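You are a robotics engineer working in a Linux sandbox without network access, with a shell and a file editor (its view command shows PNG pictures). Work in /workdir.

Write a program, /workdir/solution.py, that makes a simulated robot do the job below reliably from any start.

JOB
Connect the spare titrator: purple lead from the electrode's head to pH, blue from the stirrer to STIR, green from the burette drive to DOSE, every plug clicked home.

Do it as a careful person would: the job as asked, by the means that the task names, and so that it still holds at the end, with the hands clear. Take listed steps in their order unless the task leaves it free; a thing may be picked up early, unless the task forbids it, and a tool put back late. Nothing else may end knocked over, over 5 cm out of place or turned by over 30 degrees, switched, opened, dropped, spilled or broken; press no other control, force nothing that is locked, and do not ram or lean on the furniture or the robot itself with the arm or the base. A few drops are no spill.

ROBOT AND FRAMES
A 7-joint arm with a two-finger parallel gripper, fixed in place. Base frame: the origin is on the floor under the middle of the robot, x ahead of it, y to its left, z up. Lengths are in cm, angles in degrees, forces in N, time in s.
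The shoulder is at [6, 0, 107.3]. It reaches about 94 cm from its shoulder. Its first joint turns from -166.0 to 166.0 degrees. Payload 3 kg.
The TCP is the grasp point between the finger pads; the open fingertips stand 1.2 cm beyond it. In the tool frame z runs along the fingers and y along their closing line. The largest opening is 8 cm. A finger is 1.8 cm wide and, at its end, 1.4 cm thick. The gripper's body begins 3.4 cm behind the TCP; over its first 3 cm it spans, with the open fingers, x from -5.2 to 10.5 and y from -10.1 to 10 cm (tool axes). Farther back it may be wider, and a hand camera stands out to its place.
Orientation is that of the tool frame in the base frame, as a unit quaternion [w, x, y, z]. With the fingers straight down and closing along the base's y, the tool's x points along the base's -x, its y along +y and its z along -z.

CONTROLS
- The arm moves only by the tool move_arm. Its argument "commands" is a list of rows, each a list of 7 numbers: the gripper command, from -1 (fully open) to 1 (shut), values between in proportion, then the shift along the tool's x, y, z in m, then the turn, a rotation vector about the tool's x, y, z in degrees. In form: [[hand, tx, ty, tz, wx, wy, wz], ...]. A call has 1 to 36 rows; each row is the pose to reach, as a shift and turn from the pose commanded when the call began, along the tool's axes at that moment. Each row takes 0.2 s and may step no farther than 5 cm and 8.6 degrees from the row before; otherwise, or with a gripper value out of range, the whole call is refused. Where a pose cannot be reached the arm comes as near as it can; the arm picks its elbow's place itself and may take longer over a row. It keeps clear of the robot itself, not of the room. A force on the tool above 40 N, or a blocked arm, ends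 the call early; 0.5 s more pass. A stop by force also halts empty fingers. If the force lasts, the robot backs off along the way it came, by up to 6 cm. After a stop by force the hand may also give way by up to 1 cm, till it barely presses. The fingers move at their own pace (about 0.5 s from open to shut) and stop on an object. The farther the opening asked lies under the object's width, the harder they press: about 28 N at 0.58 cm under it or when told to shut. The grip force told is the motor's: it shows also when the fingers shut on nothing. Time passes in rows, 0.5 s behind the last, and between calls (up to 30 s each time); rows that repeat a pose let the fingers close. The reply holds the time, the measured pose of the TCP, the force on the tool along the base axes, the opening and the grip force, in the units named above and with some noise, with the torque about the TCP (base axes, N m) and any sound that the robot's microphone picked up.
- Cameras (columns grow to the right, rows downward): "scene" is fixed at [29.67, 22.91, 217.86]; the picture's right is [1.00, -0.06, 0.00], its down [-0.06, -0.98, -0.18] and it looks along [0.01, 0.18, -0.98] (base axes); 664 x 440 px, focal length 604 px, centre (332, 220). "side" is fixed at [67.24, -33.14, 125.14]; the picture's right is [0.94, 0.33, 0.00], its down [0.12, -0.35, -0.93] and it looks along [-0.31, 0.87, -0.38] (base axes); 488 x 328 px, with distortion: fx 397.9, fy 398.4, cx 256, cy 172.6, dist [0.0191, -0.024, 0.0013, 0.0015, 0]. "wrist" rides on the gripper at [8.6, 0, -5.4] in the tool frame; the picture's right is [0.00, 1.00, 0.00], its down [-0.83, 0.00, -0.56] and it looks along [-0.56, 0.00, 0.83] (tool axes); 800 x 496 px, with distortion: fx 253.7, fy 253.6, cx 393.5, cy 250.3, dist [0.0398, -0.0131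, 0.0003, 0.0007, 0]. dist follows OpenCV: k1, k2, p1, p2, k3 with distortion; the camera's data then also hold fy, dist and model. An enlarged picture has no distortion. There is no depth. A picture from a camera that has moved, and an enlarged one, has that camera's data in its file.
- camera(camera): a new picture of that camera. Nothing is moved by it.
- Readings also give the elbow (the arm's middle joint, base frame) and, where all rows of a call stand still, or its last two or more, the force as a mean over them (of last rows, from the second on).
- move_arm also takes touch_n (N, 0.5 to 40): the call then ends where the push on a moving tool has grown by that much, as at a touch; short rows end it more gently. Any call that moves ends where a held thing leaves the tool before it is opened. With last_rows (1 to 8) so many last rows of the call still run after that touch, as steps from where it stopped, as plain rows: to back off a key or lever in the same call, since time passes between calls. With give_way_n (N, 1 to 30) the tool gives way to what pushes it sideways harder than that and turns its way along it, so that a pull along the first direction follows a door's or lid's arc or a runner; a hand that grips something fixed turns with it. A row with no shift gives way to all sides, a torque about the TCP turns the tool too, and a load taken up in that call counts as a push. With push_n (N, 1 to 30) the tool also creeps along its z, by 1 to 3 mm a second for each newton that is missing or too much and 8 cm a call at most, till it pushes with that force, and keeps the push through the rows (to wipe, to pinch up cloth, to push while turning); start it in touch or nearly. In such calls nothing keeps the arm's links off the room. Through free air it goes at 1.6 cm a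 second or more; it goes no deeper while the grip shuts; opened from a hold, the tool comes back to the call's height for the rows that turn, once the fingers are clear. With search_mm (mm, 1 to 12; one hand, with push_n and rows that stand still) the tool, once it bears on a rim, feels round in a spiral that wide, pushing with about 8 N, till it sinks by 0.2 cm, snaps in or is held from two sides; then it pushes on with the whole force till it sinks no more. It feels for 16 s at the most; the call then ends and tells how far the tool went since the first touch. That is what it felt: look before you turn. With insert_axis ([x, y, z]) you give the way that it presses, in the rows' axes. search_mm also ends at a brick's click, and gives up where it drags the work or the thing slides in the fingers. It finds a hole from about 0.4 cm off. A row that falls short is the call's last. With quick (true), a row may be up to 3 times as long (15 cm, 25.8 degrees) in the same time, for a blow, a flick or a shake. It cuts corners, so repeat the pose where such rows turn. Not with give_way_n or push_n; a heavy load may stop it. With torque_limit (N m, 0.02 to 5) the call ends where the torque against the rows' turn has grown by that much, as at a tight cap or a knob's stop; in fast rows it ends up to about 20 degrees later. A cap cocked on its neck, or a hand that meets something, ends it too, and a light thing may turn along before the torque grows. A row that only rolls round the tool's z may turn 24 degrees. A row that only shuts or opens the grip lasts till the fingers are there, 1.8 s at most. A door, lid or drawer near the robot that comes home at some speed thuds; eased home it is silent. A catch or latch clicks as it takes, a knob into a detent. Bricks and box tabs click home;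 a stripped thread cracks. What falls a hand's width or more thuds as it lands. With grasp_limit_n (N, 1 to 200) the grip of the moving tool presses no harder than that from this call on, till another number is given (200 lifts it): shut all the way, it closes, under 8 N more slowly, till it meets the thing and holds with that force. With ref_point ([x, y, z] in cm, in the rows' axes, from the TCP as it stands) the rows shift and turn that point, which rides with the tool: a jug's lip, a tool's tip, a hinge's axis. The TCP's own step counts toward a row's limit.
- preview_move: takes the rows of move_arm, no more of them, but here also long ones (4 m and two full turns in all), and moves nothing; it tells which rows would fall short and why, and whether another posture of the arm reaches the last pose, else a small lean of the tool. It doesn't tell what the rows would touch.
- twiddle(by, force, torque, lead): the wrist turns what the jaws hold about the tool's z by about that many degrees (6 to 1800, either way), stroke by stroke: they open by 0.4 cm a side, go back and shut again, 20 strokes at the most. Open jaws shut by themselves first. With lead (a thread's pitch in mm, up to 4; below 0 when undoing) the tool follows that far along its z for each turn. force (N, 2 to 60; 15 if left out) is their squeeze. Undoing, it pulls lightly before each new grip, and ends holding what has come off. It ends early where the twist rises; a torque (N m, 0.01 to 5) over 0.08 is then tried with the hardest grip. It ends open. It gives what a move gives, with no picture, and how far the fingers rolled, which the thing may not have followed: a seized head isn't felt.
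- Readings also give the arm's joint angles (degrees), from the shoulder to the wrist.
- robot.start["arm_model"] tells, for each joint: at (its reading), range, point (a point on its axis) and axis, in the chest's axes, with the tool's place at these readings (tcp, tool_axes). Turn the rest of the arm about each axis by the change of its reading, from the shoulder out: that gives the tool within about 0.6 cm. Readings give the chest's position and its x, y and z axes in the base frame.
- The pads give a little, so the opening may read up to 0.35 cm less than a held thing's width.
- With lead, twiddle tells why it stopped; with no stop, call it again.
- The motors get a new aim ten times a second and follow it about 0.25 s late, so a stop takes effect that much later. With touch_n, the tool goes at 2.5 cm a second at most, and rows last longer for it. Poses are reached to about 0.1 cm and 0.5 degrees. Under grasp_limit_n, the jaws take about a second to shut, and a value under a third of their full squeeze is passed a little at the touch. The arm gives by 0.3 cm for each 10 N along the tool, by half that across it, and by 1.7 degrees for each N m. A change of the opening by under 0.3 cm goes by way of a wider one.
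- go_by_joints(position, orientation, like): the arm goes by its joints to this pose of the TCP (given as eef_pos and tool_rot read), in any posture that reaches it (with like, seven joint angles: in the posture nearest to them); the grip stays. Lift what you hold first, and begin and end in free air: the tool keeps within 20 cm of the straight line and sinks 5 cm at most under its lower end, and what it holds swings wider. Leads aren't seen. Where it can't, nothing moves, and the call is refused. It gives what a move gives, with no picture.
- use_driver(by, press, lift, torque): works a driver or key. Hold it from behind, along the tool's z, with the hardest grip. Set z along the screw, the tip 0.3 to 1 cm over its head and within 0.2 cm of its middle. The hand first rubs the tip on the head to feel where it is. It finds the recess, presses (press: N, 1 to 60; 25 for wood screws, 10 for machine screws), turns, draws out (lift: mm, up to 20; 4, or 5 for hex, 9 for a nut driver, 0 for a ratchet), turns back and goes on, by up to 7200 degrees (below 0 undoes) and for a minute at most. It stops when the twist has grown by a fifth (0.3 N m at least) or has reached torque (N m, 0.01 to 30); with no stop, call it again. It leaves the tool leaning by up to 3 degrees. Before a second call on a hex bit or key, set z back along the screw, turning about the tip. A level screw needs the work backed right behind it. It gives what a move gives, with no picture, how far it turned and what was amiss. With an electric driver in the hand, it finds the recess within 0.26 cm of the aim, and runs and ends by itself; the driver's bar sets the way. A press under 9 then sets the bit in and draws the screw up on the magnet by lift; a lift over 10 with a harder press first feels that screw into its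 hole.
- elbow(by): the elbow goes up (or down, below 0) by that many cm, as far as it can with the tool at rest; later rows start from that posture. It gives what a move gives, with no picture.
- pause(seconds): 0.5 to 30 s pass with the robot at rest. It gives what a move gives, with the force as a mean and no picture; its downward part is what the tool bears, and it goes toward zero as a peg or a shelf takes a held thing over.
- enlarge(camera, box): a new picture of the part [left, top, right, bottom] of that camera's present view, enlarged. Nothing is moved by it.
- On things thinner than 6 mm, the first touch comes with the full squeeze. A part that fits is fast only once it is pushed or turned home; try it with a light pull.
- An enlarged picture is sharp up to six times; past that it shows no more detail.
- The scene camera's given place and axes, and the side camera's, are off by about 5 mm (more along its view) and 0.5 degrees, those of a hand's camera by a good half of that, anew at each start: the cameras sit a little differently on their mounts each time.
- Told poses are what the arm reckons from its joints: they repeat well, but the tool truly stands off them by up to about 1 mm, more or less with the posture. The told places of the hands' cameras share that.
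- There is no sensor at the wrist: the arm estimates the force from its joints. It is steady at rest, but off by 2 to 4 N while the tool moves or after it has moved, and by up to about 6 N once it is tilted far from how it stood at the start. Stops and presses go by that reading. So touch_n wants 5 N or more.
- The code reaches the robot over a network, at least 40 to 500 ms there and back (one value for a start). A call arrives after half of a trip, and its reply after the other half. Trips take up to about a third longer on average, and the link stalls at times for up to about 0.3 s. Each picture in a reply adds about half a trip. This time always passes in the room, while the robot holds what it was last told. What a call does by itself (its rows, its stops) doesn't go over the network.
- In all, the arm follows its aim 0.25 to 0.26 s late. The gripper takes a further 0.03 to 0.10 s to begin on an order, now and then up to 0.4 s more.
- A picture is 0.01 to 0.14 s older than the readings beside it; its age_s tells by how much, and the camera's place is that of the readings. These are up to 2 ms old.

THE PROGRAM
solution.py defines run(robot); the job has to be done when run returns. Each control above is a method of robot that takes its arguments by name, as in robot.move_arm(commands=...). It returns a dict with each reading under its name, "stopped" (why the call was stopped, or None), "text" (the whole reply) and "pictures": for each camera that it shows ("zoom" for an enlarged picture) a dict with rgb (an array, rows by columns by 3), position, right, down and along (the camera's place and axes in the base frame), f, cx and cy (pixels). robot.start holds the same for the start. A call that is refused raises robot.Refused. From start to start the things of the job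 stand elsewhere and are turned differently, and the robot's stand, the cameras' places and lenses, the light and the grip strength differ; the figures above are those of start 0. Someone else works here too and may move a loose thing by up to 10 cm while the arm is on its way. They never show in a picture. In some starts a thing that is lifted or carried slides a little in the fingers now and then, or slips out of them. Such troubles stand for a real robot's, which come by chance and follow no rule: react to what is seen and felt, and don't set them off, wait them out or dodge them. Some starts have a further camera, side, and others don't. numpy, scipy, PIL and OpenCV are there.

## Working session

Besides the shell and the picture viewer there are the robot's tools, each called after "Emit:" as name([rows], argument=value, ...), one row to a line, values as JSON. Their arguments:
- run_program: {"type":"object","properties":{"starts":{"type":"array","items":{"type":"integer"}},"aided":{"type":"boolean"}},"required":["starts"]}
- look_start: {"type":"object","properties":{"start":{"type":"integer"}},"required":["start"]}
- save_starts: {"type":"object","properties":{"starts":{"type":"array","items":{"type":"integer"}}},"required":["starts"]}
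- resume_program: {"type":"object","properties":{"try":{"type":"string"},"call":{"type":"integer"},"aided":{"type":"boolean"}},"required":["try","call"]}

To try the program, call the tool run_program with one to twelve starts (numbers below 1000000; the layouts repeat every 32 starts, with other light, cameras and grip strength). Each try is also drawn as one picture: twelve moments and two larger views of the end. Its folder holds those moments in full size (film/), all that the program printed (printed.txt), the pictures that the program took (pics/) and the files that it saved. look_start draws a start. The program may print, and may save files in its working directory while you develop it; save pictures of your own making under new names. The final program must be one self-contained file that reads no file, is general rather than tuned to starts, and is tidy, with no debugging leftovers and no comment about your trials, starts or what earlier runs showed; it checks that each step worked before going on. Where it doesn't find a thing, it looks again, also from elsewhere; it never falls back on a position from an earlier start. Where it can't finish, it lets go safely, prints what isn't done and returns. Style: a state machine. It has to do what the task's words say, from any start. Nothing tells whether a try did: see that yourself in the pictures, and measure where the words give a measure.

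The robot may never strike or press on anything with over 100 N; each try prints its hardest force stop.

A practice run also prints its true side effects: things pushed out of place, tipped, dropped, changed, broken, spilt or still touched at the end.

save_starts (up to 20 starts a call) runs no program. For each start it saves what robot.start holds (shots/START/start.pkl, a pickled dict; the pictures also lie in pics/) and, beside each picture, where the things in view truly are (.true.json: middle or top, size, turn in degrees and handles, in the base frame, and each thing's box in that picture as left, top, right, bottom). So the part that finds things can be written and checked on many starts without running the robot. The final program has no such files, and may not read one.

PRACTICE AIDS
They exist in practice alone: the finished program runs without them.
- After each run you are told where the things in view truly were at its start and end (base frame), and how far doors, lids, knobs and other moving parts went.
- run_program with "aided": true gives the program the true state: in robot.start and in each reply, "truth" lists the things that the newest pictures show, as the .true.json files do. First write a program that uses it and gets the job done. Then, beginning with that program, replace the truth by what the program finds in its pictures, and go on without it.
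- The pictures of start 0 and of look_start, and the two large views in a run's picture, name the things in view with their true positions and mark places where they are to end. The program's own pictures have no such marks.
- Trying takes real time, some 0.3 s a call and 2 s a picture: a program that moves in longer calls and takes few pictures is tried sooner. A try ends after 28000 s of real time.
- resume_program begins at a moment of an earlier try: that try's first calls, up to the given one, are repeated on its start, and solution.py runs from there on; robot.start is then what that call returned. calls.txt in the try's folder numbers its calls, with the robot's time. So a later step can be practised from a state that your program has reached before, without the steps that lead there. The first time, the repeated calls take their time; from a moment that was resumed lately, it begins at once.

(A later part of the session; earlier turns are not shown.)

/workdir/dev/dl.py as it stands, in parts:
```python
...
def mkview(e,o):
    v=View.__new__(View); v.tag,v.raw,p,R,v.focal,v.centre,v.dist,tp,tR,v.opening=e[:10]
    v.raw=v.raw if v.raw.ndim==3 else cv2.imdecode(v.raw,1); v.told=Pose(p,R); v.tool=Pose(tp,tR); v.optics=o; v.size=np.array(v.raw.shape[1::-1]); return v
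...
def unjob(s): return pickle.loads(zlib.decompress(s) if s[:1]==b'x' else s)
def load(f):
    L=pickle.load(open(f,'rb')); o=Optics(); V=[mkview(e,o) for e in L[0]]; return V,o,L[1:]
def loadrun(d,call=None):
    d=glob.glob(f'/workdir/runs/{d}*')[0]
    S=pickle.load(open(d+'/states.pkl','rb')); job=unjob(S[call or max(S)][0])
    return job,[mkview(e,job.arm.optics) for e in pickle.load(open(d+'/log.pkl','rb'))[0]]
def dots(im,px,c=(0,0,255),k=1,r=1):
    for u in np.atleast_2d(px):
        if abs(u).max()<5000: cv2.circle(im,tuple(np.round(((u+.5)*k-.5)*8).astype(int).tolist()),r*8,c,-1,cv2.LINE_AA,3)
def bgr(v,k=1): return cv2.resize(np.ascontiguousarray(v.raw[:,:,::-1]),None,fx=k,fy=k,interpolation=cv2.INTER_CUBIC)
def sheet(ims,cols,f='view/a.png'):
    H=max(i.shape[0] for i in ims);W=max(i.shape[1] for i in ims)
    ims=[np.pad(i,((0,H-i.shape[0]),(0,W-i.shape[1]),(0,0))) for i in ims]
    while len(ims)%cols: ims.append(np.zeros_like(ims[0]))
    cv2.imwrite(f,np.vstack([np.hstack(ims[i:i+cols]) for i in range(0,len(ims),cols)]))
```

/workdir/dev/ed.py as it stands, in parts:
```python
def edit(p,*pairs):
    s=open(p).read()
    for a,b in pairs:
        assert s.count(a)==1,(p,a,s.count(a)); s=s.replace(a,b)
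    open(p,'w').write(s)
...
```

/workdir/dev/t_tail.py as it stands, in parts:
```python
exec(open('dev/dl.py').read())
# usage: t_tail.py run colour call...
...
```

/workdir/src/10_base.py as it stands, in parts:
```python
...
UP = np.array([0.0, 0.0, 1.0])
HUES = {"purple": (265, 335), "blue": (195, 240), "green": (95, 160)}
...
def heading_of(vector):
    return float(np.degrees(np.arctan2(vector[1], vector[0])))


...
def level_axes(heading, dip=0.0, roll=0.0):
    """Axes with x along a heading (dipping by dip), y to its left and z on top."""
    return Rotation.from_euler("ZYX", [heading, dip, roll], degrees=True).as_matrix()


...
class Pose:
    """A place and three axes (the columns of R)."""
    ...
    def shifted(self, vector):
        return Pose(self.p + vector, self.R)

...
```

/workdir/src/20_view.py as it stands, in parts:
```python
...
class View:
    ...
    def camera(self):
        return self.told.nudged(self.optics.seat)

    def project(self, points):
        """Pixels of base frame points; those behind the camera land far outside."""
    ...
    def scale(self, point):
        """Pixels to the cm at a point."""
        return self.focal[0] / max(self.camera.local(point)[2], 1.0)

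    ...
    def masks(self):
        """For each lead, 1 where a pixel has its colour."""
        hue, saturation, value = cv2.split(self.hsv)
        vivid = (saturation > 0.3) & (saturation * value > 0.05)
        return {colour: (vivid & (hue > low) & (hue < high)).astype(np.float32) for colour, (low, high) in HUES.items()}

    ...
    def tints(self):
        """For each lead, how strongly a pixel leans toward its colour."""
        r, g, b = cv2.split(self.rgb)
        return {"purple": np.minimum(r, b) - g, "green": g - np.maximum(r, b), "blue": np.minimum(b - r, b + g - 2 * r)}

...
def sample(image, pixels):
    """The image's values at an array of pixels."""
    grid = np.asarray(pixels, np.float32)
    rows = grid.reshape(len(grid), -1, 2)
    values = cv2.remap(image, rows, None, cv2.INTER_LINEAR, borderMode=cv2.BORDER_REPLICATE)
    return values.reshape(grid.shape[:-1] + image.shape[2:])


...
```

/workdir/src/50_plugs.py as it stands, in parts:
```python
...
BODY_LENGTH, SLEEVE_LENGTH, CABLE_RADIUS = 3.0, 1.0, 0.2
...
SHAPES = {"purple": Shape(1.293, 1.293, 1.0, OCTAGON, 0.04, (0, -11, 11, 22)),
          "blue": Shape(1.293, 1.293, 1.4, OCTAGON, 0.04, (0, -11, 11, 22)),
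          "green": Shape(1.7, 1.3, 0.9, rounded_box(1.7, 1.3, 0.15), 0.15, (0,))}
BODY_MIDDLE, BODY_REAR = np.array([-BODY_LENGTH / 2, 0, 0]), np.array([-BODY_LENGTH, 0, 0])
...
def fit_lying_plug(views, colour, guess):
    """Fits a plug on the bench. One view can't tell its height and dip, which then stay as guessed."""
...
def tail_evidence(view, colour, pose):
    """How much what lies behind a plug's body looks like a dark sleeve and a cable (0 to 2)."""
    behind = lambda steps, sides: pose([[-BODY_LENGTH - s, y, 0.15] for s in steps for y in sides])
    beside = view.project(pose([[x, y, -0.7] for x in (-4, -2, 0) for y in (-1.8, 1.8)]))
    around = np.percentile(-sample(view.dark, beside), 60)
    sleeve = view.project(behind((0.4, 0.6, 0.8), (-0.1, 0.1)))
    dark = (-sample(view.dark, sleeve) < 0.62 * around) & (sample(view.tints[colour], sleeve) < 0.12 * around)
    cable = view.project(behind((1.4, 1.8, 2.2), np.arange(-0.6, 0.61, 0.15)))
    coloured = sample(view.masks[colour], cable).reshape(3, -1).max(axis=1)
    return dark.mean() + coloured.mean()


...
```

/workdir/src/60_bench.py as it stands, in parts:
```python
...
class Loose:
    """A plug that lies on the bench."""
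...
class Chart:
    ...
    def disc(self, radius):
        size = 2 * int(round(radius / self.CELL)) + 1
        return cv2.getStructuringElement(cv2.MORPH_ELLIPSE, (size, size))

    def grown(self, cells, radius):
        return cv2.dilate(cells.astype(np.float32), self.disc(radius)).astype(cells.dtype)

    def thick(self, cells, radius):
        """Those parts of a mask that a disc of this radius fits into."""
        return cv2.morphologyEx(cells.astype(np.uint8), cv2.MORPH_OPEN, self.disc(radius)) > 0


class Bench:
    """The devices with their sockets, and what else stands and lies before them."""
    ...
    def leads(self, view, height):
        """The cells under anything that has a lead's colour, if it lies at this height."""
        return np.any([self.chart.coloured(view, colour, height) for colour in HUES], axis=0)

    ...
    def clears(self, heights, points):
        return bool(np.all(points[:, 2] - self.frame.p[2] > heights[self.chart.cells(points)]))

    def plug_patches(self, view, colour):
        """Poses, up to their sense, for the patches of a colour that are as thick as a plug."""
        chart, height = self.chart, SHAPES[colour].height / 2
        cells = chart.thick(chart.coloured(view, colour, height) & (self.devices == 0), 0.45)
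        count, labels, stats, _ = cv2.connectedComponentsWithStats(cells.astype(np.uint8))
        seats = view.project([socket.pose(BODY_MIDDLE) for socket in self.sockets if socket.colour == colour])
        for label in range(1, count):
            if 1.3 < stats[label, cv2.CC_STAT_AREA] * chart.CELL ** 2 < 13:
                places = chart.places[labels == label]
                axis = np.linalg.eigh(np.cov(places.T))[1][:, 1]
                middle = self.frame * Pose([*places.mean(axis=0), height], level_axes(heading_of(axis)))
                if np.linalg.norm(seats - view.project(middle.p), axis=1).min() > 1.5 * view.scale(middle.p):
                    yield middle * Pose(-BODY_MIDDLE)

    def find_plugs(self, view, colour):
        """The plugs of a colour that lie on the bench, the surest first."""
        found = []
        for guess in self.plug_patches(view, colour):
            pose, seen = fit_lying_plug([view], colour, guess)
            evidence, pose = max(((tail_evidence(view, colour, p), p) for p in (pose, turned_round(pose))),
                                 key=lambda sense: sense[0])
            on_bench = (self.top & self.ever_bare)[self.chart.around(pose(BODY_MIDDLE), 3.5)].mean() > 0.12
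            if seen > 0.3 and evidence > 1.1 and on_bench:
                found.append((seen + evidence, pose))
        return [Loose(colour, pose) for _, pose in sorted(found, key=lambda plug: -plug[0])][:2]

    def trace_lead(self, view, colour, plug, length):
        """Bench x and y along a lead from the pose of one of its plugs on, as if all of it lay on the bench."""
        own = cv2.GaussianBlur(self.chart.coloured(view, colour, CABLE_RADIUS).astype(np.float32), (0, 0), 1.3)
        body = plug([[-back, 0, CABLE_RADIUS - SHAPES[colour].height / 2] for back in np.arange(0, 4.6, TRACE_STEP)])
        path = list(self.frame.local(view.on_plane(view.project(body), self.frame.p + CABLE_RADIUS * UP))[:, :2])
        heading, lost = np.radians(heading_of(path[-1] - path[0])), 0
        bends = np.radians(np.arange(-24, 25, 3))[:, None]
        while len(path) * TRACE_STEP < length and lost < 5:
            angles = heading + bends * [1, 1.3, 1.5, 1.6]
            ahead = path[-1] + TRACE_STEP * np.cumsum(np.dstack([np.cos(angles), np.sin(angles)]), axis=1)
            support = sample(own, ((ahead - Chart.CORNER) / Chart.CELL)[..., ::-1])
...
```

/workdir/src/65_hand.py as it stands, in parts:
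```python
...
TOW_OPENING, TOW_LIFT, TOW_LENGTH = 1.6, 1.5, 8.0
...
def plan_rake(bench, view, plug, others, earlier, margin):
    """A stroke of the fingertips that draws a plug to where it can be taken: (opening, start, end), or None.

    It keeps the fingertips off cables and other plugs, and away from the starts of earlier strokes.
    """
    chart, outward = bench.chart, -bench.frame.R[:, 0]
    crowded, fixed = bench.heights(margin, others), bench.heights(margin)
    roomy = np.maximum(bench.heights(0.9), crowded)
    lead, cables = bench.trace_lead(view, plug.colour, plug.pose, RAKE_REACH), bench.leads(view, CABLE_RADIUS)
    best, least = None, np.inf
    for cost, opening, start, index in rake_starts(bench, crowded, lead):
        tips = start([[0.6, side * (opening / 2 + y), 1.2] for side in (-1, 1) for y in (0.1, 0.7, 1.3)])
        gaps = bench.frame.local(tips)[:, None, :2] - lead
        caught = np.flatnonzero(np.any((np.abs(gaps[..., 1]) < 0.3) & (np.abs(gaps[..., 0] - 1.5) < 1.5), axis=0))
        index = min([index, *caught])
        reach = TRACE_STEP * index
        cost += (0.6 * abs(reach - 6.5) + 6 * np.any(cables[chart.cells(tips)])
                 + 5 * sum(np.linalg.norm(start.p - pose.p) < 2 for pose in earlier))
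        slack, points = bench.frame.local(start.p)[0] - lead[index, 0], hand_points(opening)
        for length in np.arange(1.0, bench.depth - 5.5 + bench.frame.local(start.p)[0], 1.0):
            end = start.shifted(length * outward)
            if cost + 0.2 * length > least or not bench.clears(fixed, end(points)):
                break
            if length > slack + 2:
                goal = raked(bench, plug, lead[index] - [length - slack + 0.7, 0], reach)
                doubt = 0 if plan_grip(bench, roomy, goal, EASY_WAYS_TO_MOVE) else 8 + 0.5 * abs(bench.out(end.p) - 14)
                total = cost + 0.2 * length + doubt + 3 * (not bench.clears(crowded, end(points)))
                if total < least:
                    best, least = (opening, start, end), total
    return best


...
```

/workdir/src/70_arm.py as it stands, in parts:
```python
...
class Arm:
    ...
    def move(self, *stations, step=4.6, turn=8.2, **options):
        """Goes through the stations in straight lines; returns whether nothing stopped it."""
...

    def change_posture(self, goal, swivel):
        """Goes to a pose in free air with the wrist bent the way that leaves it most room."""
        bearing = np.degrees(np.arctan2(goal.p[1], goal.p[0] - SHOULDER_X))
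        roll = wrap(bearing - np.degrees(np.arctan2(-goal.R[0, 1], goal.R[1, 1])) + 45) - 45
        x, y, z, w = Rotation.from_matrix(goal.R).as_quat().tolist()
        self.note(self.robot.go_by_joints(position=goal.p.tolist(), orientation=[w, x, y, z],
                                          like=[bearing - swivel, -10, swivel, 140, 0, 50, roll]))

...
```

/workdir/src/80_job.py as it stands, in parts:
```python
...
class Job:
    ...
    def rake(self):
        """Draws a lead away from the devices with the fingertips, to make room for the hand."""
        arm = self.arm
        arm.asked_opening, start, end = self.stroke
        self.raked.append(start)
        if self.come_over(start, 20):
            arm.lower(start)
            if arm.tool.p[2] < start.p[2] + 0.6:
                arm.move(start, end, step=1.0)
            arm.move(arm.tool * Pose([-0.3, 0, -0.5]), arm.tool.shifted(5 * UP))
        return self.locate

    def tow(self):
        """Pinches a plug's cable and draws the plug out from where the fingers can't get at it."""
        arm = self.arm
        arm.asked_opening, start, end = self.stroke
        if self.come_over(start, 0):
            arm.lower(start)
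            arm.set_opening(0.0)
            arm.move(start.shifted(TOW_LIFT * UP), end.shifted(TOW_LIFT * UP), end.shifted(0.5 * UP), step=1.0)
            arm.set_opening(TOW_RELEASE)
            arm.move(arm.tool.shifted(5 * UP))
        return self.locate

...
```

View /workdir/view/a.png

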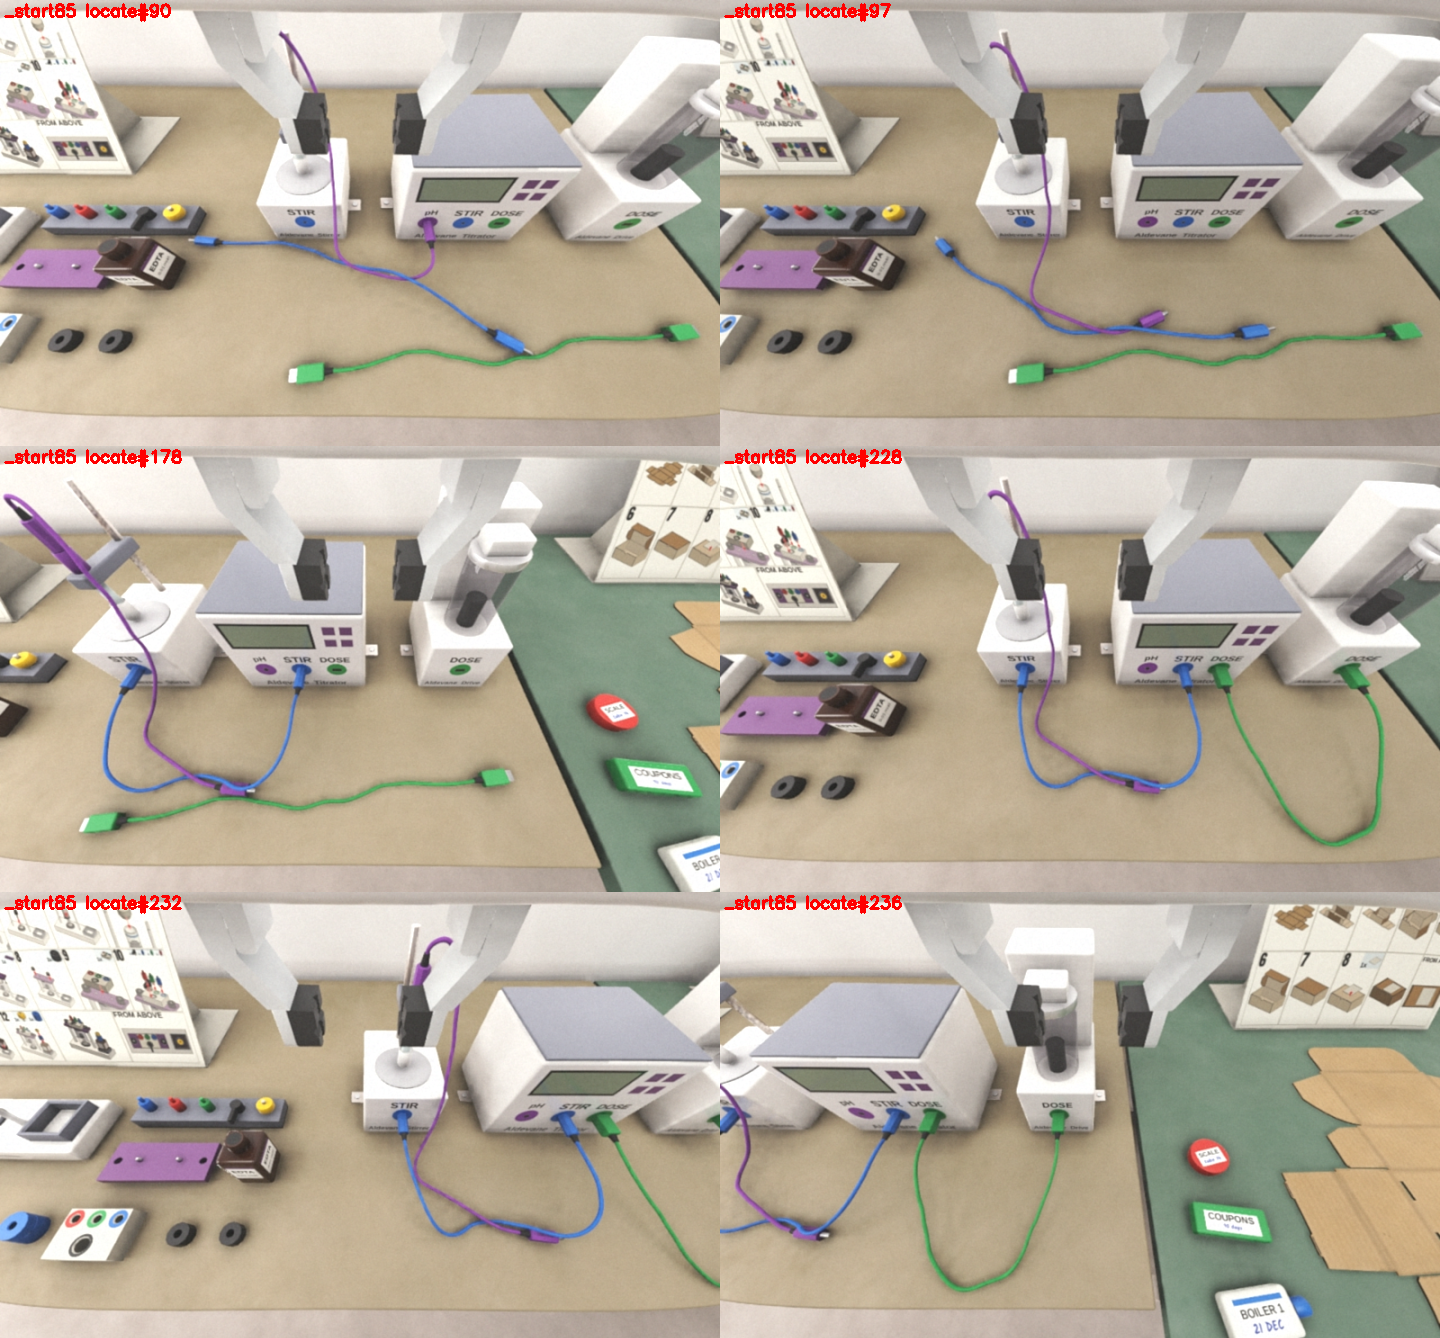

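```bash
cd /workdir && ls runs | awk -F_ '{print $1}' | uniq -c | tail -12; nproc; cat > dev/t_cover.py <<'EOF'
exec(open('dev/dl.py').read())
from multiprocessing import Pool
cv2.setNumThreads(1)
def patches2(self, view, colour):
    chart, height = self.chart, SHAPES[colour].height / 2
    own=chart.coloured(view, colour, height) & (self.devices == 0)
    closed=cv2.morphologyEx(own.astype(np.uint8), cv2.MORPH_CLOSE, chart.disc(0.45))>0
    cells=chart.thick(own | closed & chart.grown(self.leads(view,height),0.15), 0.3)
    count, labels, stats, _ = cv2.connectedComponentsWithStats(cells.astype(np.uint8))
    seats = view.project([socket.pose(BODY_MIDDLE) for socket in self.sockets if socket.colour == colour])
    for label in range(1, count):
        if 1.3 < stats[label, cv2.CC_STAT_AREA] * chart.CELL ** 2 < 13:
            places = chart.places[labels == label]
            axis = np.linalg.eigh(np.cov(places.T))[1][:, 1]
            middle = self.frame * Pose([*places.mean(axis=0), height], level_axes(heading_of(axis)))
            if np.linalg.norm(seats - view.project(middle.p), axis=1).min() > 1.5 * view.scale(middle.p):
                yield middle * Pose(-BODY_MIDDLE)
def tail2(view, colour, pose):
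    behind = lambda steps, sides: pose([[-BODY_LENGTH - s, y, 0.15] for s in steps for y in sides])
    beside = view.project(pose([[x, y, -0.7] for x in (-4, -2, 0) for y in (-1.8, 1.8)]))
    around = np.percentile(-sample(view.dark, beside), 60)
    sleeve = view.project(behind((0.4, 0.6, 0.8), (-0.1, 0.1)))
    dark = (-sample(view.dark, sleeve) < 0.62 * around) & (sample(view.tints[colour], sleeve) < 0.12 * around)
    cable = view.project(behind((1.4, 1.8, 2.2), np.arange(-0.6, 0.61, 0.15)))
    coloured = np.max([sample(view.masks[o], cable)*(1 if o==colour else .5) for o in HUES],axis=0).reshape(3, -1).max(axis=1)
    return dark.mean() + coloured.mean()
def one(d):
    global tail_evidence
    try:
        S=pickle.load(open(d+'/states.pkl','rb')); L=pickle.load(open(d+'/log.pkl','rb'))[0]; job=unjob(S[max(S)][0]); b=job.bench
    except Exception as e: return []
    if b is None: return []
    out=[]; t1=tail_evidence; p1=Bench.plug_patches; n=0
    for e in L:
        if not e[0].startswith('locate'): continue
        v=mkview(e,job.arm.optics); n+=1
        for col in HUES:
            tail_evidence=t1; type(b).plug_patches=p1; A=b.find_plugs(v,col)
            tail_evidence=tail2; type(b).plug_patches=patches2; Bn=b.find_plugs(v,col)
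            for tag,X,Y in(('lost',A,Bn),('new',Bn,A)):
                for p in X:
                    if not any(np.linalg.norm(p.pose.p-q.pose.p)<1 for q in Y):
                        px=v.project(p.middle); im=bgr(v,3); dots(im,v.project(p.pose([[0,0,0]])),(0,0,255),3,3); dots(im,v.project(p.pose([[-3,0,0]])),(0,255,255),3,3)
                        im=cv2.getRectSubPix(im,(220,150),tuple((px*3).tolist()))[::-1,::-1].copy(); cv2.putText(im,f'{tag} {col[0]} {d[5:8]}_{d[14:]} {e[0][6:]}',(2,12),0,.45,(0,0,255),1); out.append(im)
    tail_evidence=t1; type(b).plug_patches=p1
    return [n]+out
ds=sorted(sum([glob.glob(f'runs/{r}*') for r in sys.argv[1:]],[]))
R=[r for r in Pool(4).map(one,ds,1) if r]
ims=sum([r[1:] for r in R],[]); print(sum(r[0] for r in R),'views',len(ims),'differences')
if ims: sheet(ims[:63],7)
EOF
time python3 dev/t_cover.py 030 031 035
```

```text
     12 024
      1 025
      8 026
      8 027
      8 028
      1 029
      8 030
      8 031
      1 032
      1 033
      1 034
      8 035
2
294 views 57 differences
real	2m8.301s
user	3m38.583s
sys	0m23.071s
```

View /workdir/view/a.png

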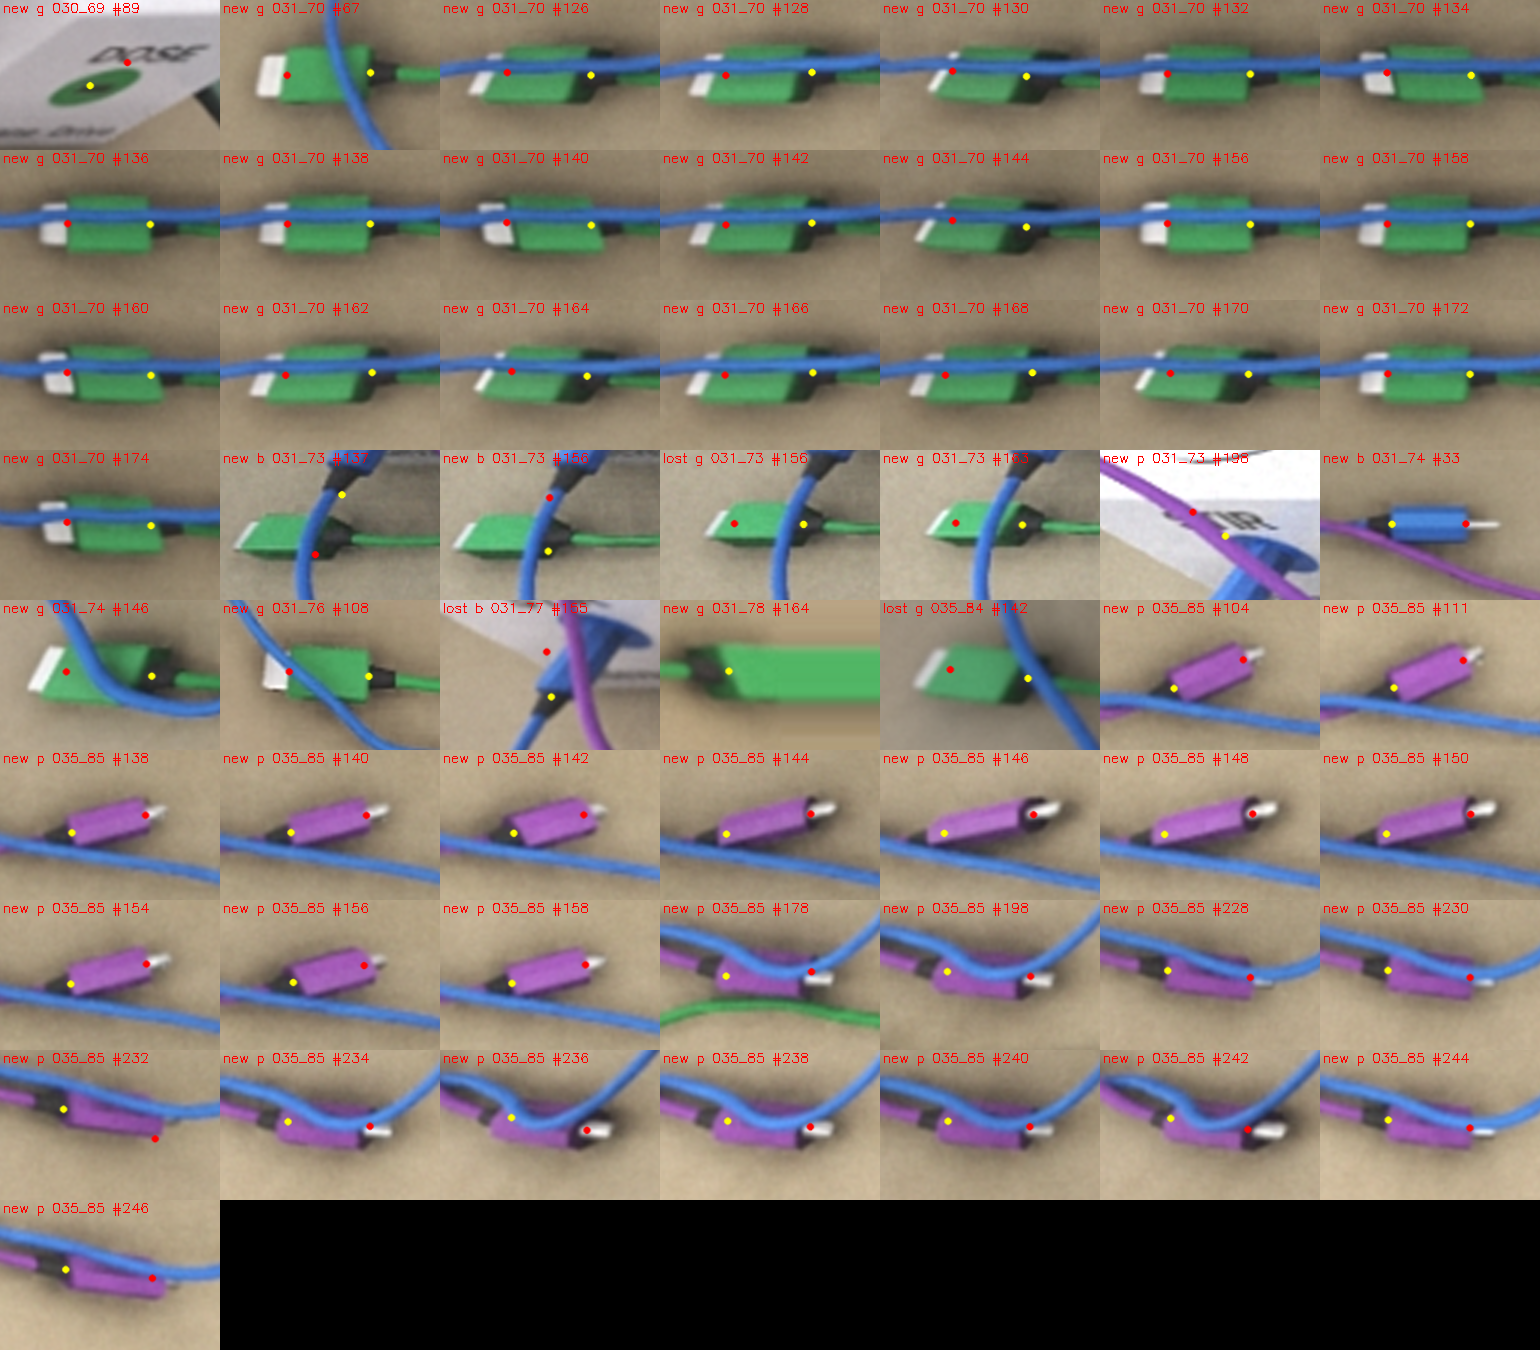

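```bash
cd /workdir && cp -r src old/src_035 && cat dev/ed.py && python3 - <<'EOF'
exec(open('dev/ed.py').read())
edit('src/50_plugs.py',
('''    """How much what lies behind a plug's body looks like a dark sleeve and a cable (0 to 2)."""''',
 '''    """How much what lies behind a plug's body looks like a dark sleeve and its cable, or one over it (0 to 2)."""'''),
('''    coloured = sample(view.masks[colour], cable).reshape(3, -1).max(axis=1)
    return dark.mean() + coloured.mean()''',
'''    coloured = np.max([sample(view.masks[other], cable) * (1.0 if other == colour else 0.4) for other in HUES], axis=0)
    return dark.mean() + coloured.reshape(3, -1).max(axis=1).mean()'''))
edit('src/60_bench.py',
('''    def plug_patches(self, view, colour):
        """Poses, up to their sense, for the patches of a colour that are as thick as a plug."""
        chart, height = self.chart, SHAPES[colour].height / 2
        cells = chart.thick(chart.coloured(view, colour, height) & (self.devices == 0), 0.45)
        count, labels''',
'''    def plug_patches(self, view, colour, covered):
        """Poses, up to their sense, for the patches of a colour that are as thick as a plug, or as a covered one."""
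        chart, height = self.chart, SHAPES[colour].height / 2
        cells = chart.coloured(view, colour, height) & (self.devices == 0)
        if covered:
            cells |= ~chart.thick(~cells, 0.45) & chart.grown(self.leads(view, height), 0.15)
        cells = chart.thick(cells, 0.3 if covered else 0.45)
        count, labels'''),
('''    def find_plugs(self, view, colour):
        """The plugs of a colour that lie on the bench, the surest first."""
        found = []
        for guess in self.plug_patches(view, colour):''',
'''    def plugs_among(self, view, colour, guesses):
        """The plugs that lie on the bench at these guesses, the surest first."""
        found = []
        for guess in guesses:'''),
('''        return [Loose(colour, pose) for _, pose in sorted(found, key=lambda plug: -plug[0])][:2]
''','''        return [Loose(colour, pose) for _, pose in sorted(found, key=lambda plug: -plug[0])]

    def find_plugs(self, view, colour):
        """A lead's loose plugs. Where fewer lie open than it has empty sockets, they are sought under other leads."""
        plugs = self.plugs_among(view, colour, self.plug_patches(view, colour, False))[:2]
        missing = sum(not socket.plugged for socket in self.sockets if socket.colour == colour) - len(plugs)
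        if missing > 0:
            guesses = [guess for guess in self.plug_patches(view, colour, True)
                       if all(np.linalg.norm(guess(BODY_MIDDLE) - plug.middle) > 3 for plug in plugs)]
            plugs += self.plugs_among(view, colour, guesses)[:missing]
        return plugs
'''))
EOF
cat > dev/t_cover.py <<'EOF'
exec(open('dev/dl.py').read())
from multiprocessing import Pool
cv2.setNumThreads(1)
def one(d):
    try:
        S=pickle.load(open(d+'/states.pkl','rb')); L=pickle.load(open(d+'/log.pkl','rb'))[0]
    except Exception as e: return []
    out=[]; n=0
    for e in L:
        if not e[0].startswith('locate'): continue
        c=int(e[0].split('#')[1]); job=unjob(S[max(k for k in S if k<=c)][0]); b=job.bench
        v=mkview(e,job.arm.optics); n+=1
        for col in HUES:
            A=b.plugs_among(v,col,b.plug_patches(v,col,False))[:2]; Bn=b.find_plugs(v,col)
            for p in Bn[len(A):]+[q for q in A if all(s.plugged for s in b.sockets if s.colour==col)]:
                seen=fit_lying_plug([v],col,p.pose)[1]; tag='old' if p in A else ''
                px=v.project(p.middle); im=bgr(v,2); dots(im,v.project(p.pose([[0,0,0]])),(0,0,255),2,2); dots(im,v.project(p.pose([[-3,0,0]])),(0,255,255),2,2)
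                im=cv2.getRectSubPix(im,(170,100),tuple((px*2).tolist()))[::-1,::-1].copy(); cv2.putText(im,f'{col[0]} {d[5:8]}_{d[14:]} {e[0][6:]} {seen:.2f}{tag}',(2,12),0,.4,(0,0,255),1); out.append(im)
    return [n]+out
ds=sorted(sum([glob.glob(f'runs/{r}*') for r in sys.argv[1:]],[]))
R=[r for r in Pool(2).map(one,ds,1) if r]
ims=sum([r[1:] for r in R],[]); print(sum(r[0] for r in R),'views',len(ims),'differences')
if ims: sheet(ims[:81],9)
EOF
time python3 dev/t_cover.py 027 028 030 031 035
```

```text
def edit(p,*pairs):
    s=open(p).read()
    for a,b in pairs:
        assert s.count(a)==1,(p,a,s.count(a)); s=s.replace(a,b)
    open(p,'w').write(s)
def cut(p,a,b,new):
    s=open(p).read(); i=s.index(a); j=s.index(b,i) if b else len(s); open(p,'w').write(s[:i]+new+s[j:])
535 views 54 differences
real	2m58.268s
user	5m24.675s
sys	0m18.709s
```

View /workdir/view/a.png

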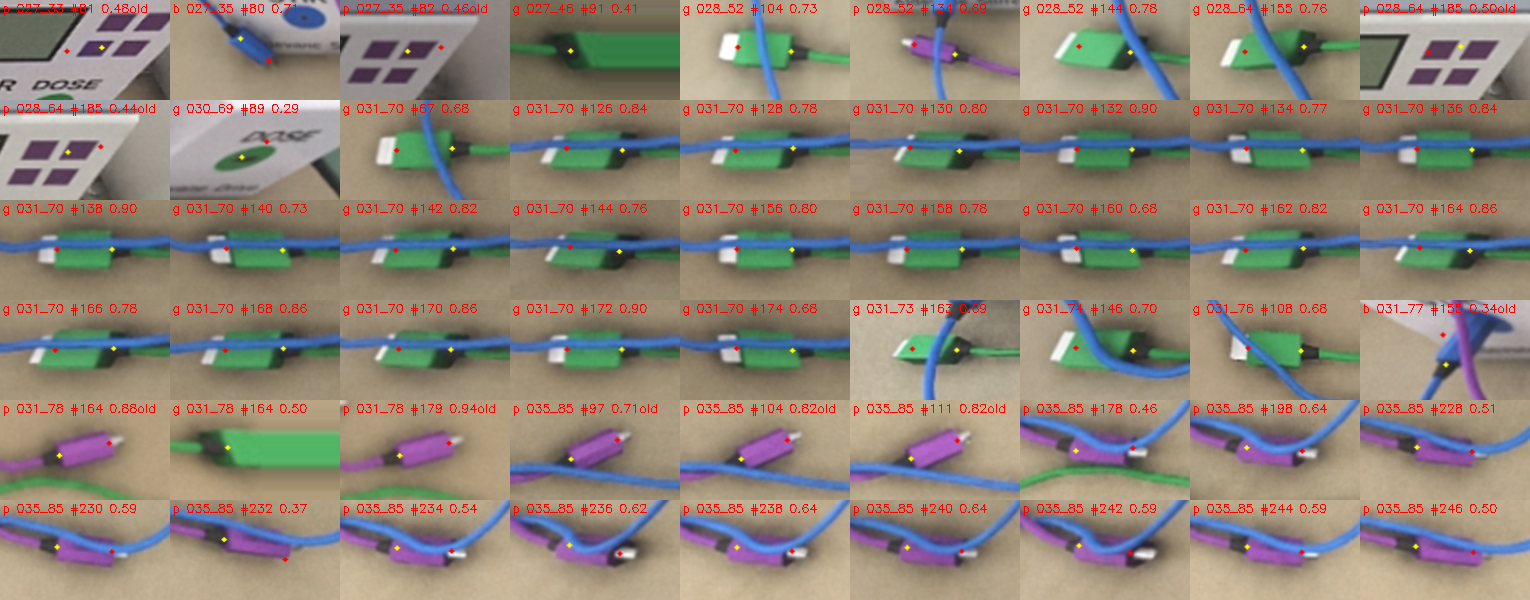

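```bash
cd /workdir && python3 - <<'EOF'
exec(open('dev/ed.py').read())
edit('src/60_bench.py',
('''            if seen > 0.3 and evidence > 1.1 and on_bench:
''','''            in_sight = self.clears(self.devices, np.linspace(pose(BODY_MIDDLE), view.camera.p, 60))
            if seen > 0.3 and evidence > 1.1 and on_bench and in_sight:
'''))
edit('src/70_arm.py',
('''    def change_posture(self''','''    def drag(self, start, end):
        """Draws a cable slowly along a stroke; where it comes taut, the hand stops and gives it slack."""
        if not self.move(start, end, step=0.4, touch_n=10):
            way_back = start.p - self.tool.p
            self.move(self.tool.shifted(way_back * 2 / max(np.linalg.norm(way_back), 2)), step=1.0)

    def change_posture(self'''))
edit('src/80_job.py',
('''                arm.move(start, end, step=1.0)
''','''                arm.drag(start, end)
'''),
('''            arm.move(start.shifted(TOW_LIFT * UP), end.shifted(TOW_LIFT * UP), end.shifted(0.5 * UP), step=1.0)
''','''            arm.drag(start.shifted(TOW_LIFT * UP), end.shifted(TOW_LIFT * UP))
            arm.move(arm.tool.shifted((0.5 - TOW_LIFT) * UP), step=1.0)
'''))
edit('src/65_hand.py',
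('''    It keeps the fingertips off cables and other plugs, and away from the starts of earlier strokes.
''','''    It keeps the fingertips off cables, other plugs and connected leads, and away from the starts of earlier strokes.
'''),
('''    best, least = None, np.inf
    for cost, opening, start, index in rake_starts''','''    connected = np.zeros(chart.shape, bool)
    for colour in {socket.colour for socket in bench.sockets if socket.plugged} - {plug.colour}:
        connected |= chart.grown(chart.coloured(view, colour, CABLE_RADIUS), 1.2)
    best, least = None, np.inf
    for cost, opening, start, index in rake_starts'''),
('''                total = cost + 0.2 * length + doubt + 3 * (not bench.clears(crowded, end(points)))
''','''                snags = connected[chart.cells(np.linspace(tips, tips + length * outward, 16))].any()
                total = cost + 0.2 * length + doubt + 6 * snags + 3 * (not bench.clears(crowded, end(points)))
'''))
EOF
python3 dev/t_rake.py 035_start85:90:2 035_start85:138:0 035_start85:228:0 031_start70:126:5 031_start70:126:4 031_start78:150:2; grep -n "^rake" runs/031_start78/trace.txt; dev/mk.sh "RESUME=('035_start85',88)"
```

```text
035_start85:90:2 rake blue u39.9 v0.5 h85 op 3.0 u18.7 v3.2 h0 => u18.7 v14.2 h0 1.6s
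035_start85:138:0 measure purple u7.6 v11.0 h-78 grip u10.2 v11.6 h-78 z1.73 op 1.9 0.3s
035_start85:228:0 measure purple u4.8 v14.5 h-94 grip u7.4 v14.3 h-94 z1.73 op 1.9 0.2s
031_start70:126:5 measure green u14.6 v16.0 h88 grip u12.1 v16.1 h88 z1.67 op 2.3 0.4s
031_start70:126:4 choose None None  2.1s
031_start78:150:2 choose None None  1.7s
153:rake @121 STIR blue u9.97 v-0.48 z0.64 h-55
164:rake @130 STIR blue u10.07 v0.06 z0.65 h-61
174:rake @137 STIR blue u10.07 v0.20 z0.65 h-60
184:rake @144 STIR blue u9.68 v3.18 z0.65 h-73
194:rake @151 STIR blue u10.36 v3.58 z0.65 h-71
203:rake @157 STIR blue u10.45 v3.52 z0.65 h-70
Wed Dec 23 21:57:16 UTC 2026
```

View /workdir/view/a.png

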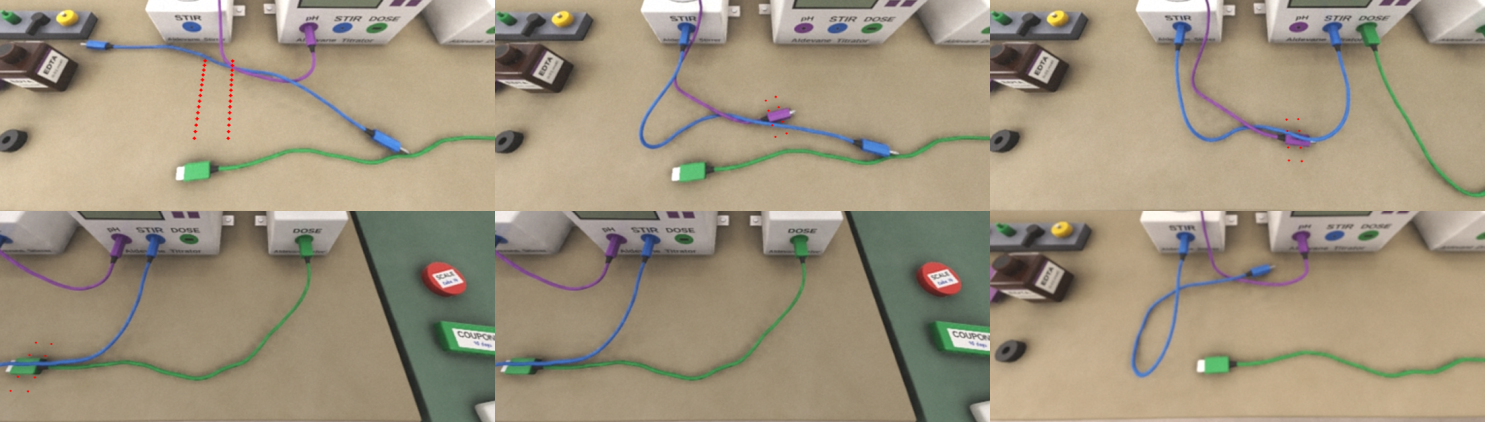

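Emit:
resume_program(try="035_start85", call=88)

```text
start 85: the program ran to its end; ended at 363 s after 163 calls; force stops 2, the hardest at 40 N; side effects: none; picture: runs/036_start85/film.png
truly, at the start (base frame, cm): green lead middle [40.0, 30.8, 74.3]; green plug middle [22.4, 44.8, 74.6], turned 51.0 degrees; green plug middle [57.3, 16.5, 74.6], turned -129.0 degrees; blue lead middle [36.4, 48.6, 74.3]; blue plug middle [23.1, 67.0, 74.7], turned 35.0 degrees; blue plug middle [49.3, 30.0, 74.7], turned -144.0 degrees; purple lead middle [38.8, 39.7, 74.3]; purple plug middle [17.7, 52.0, 74.7], turned 59.0 degrees; purple plug middle [59.8, 27.1, 74.7], turned -121.0 degrees; square titrant bottle middle [14.7, 69.2, 78.4], turned -45.0 degrees; head thumb nut middle [8.0, 63.9, 74.8], turned -45.0 degrees
truly, at the end (base frame, cm): green lead middle [49.7, 24.4, 76.4]; green plug middle [51.4, 38.7, 78.9], turned -45.0 degrees; green plug middle [63.8, 26.3, 79.0], turned -45.0 degrees; blue lead middle [32.0, 45.5, 77.2]; blue plug middle [32.1, 58.4, 79.0], turned -45.0 degrees; blue plug middle [48.1, 42.4, 79.0], turned -43.0 degrees; purple lead middle [36.6, 52.6, 83.6]; purple plug middle [36.9, 63.1, 94.6], turned -34.0 degrees; purple plug middle [44.4, 45.8, 78.9], turned -44.0 degrees; green case middle [70.9, 3.1, 74.8], turned -51.0 degrees; tin middle [76.9, 9.1, 74.8], turned -30.0 degrees
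truly, parts that move: mailer left inner wall turns from 90 (shut) to 0 (open) degrees: 0 at the start, 0 to 0 on the way, 0 at the end; mailer left wall top turns from 90 (shut) to 0 (open) degrees: 0 at the start, 0 to 0 on the way, 0 at the end; mailer left outer wall turns from 90 (shut) to 0 (open) degrees: 0 at the start, 0 to 0 on the way, 0 at the end; mailer left front ear turns from 90 (shut) to 0 (open) degrees: -0 at the start, -0 to -0 on the way, -0 at the end; mailer left back ear turns from 90 (shut) to 0 (open) degrees: 0 at the start, 0 to 0 on the way, 0 at the end
| rrer@88 rakb@90(#94 touch;#95 limit at 40 N) rakb@98(#102 touch;#103 limit at 40 N) mvb@113 mvb@128 OK | STIR@153 OK | rive@172 OK | DOSE@192 OK ins che che che che regp@230 ins(#234 touch) rel che END cpu 18 MB 275 plugged [1, 1, 1, 1, 1, 1]
```

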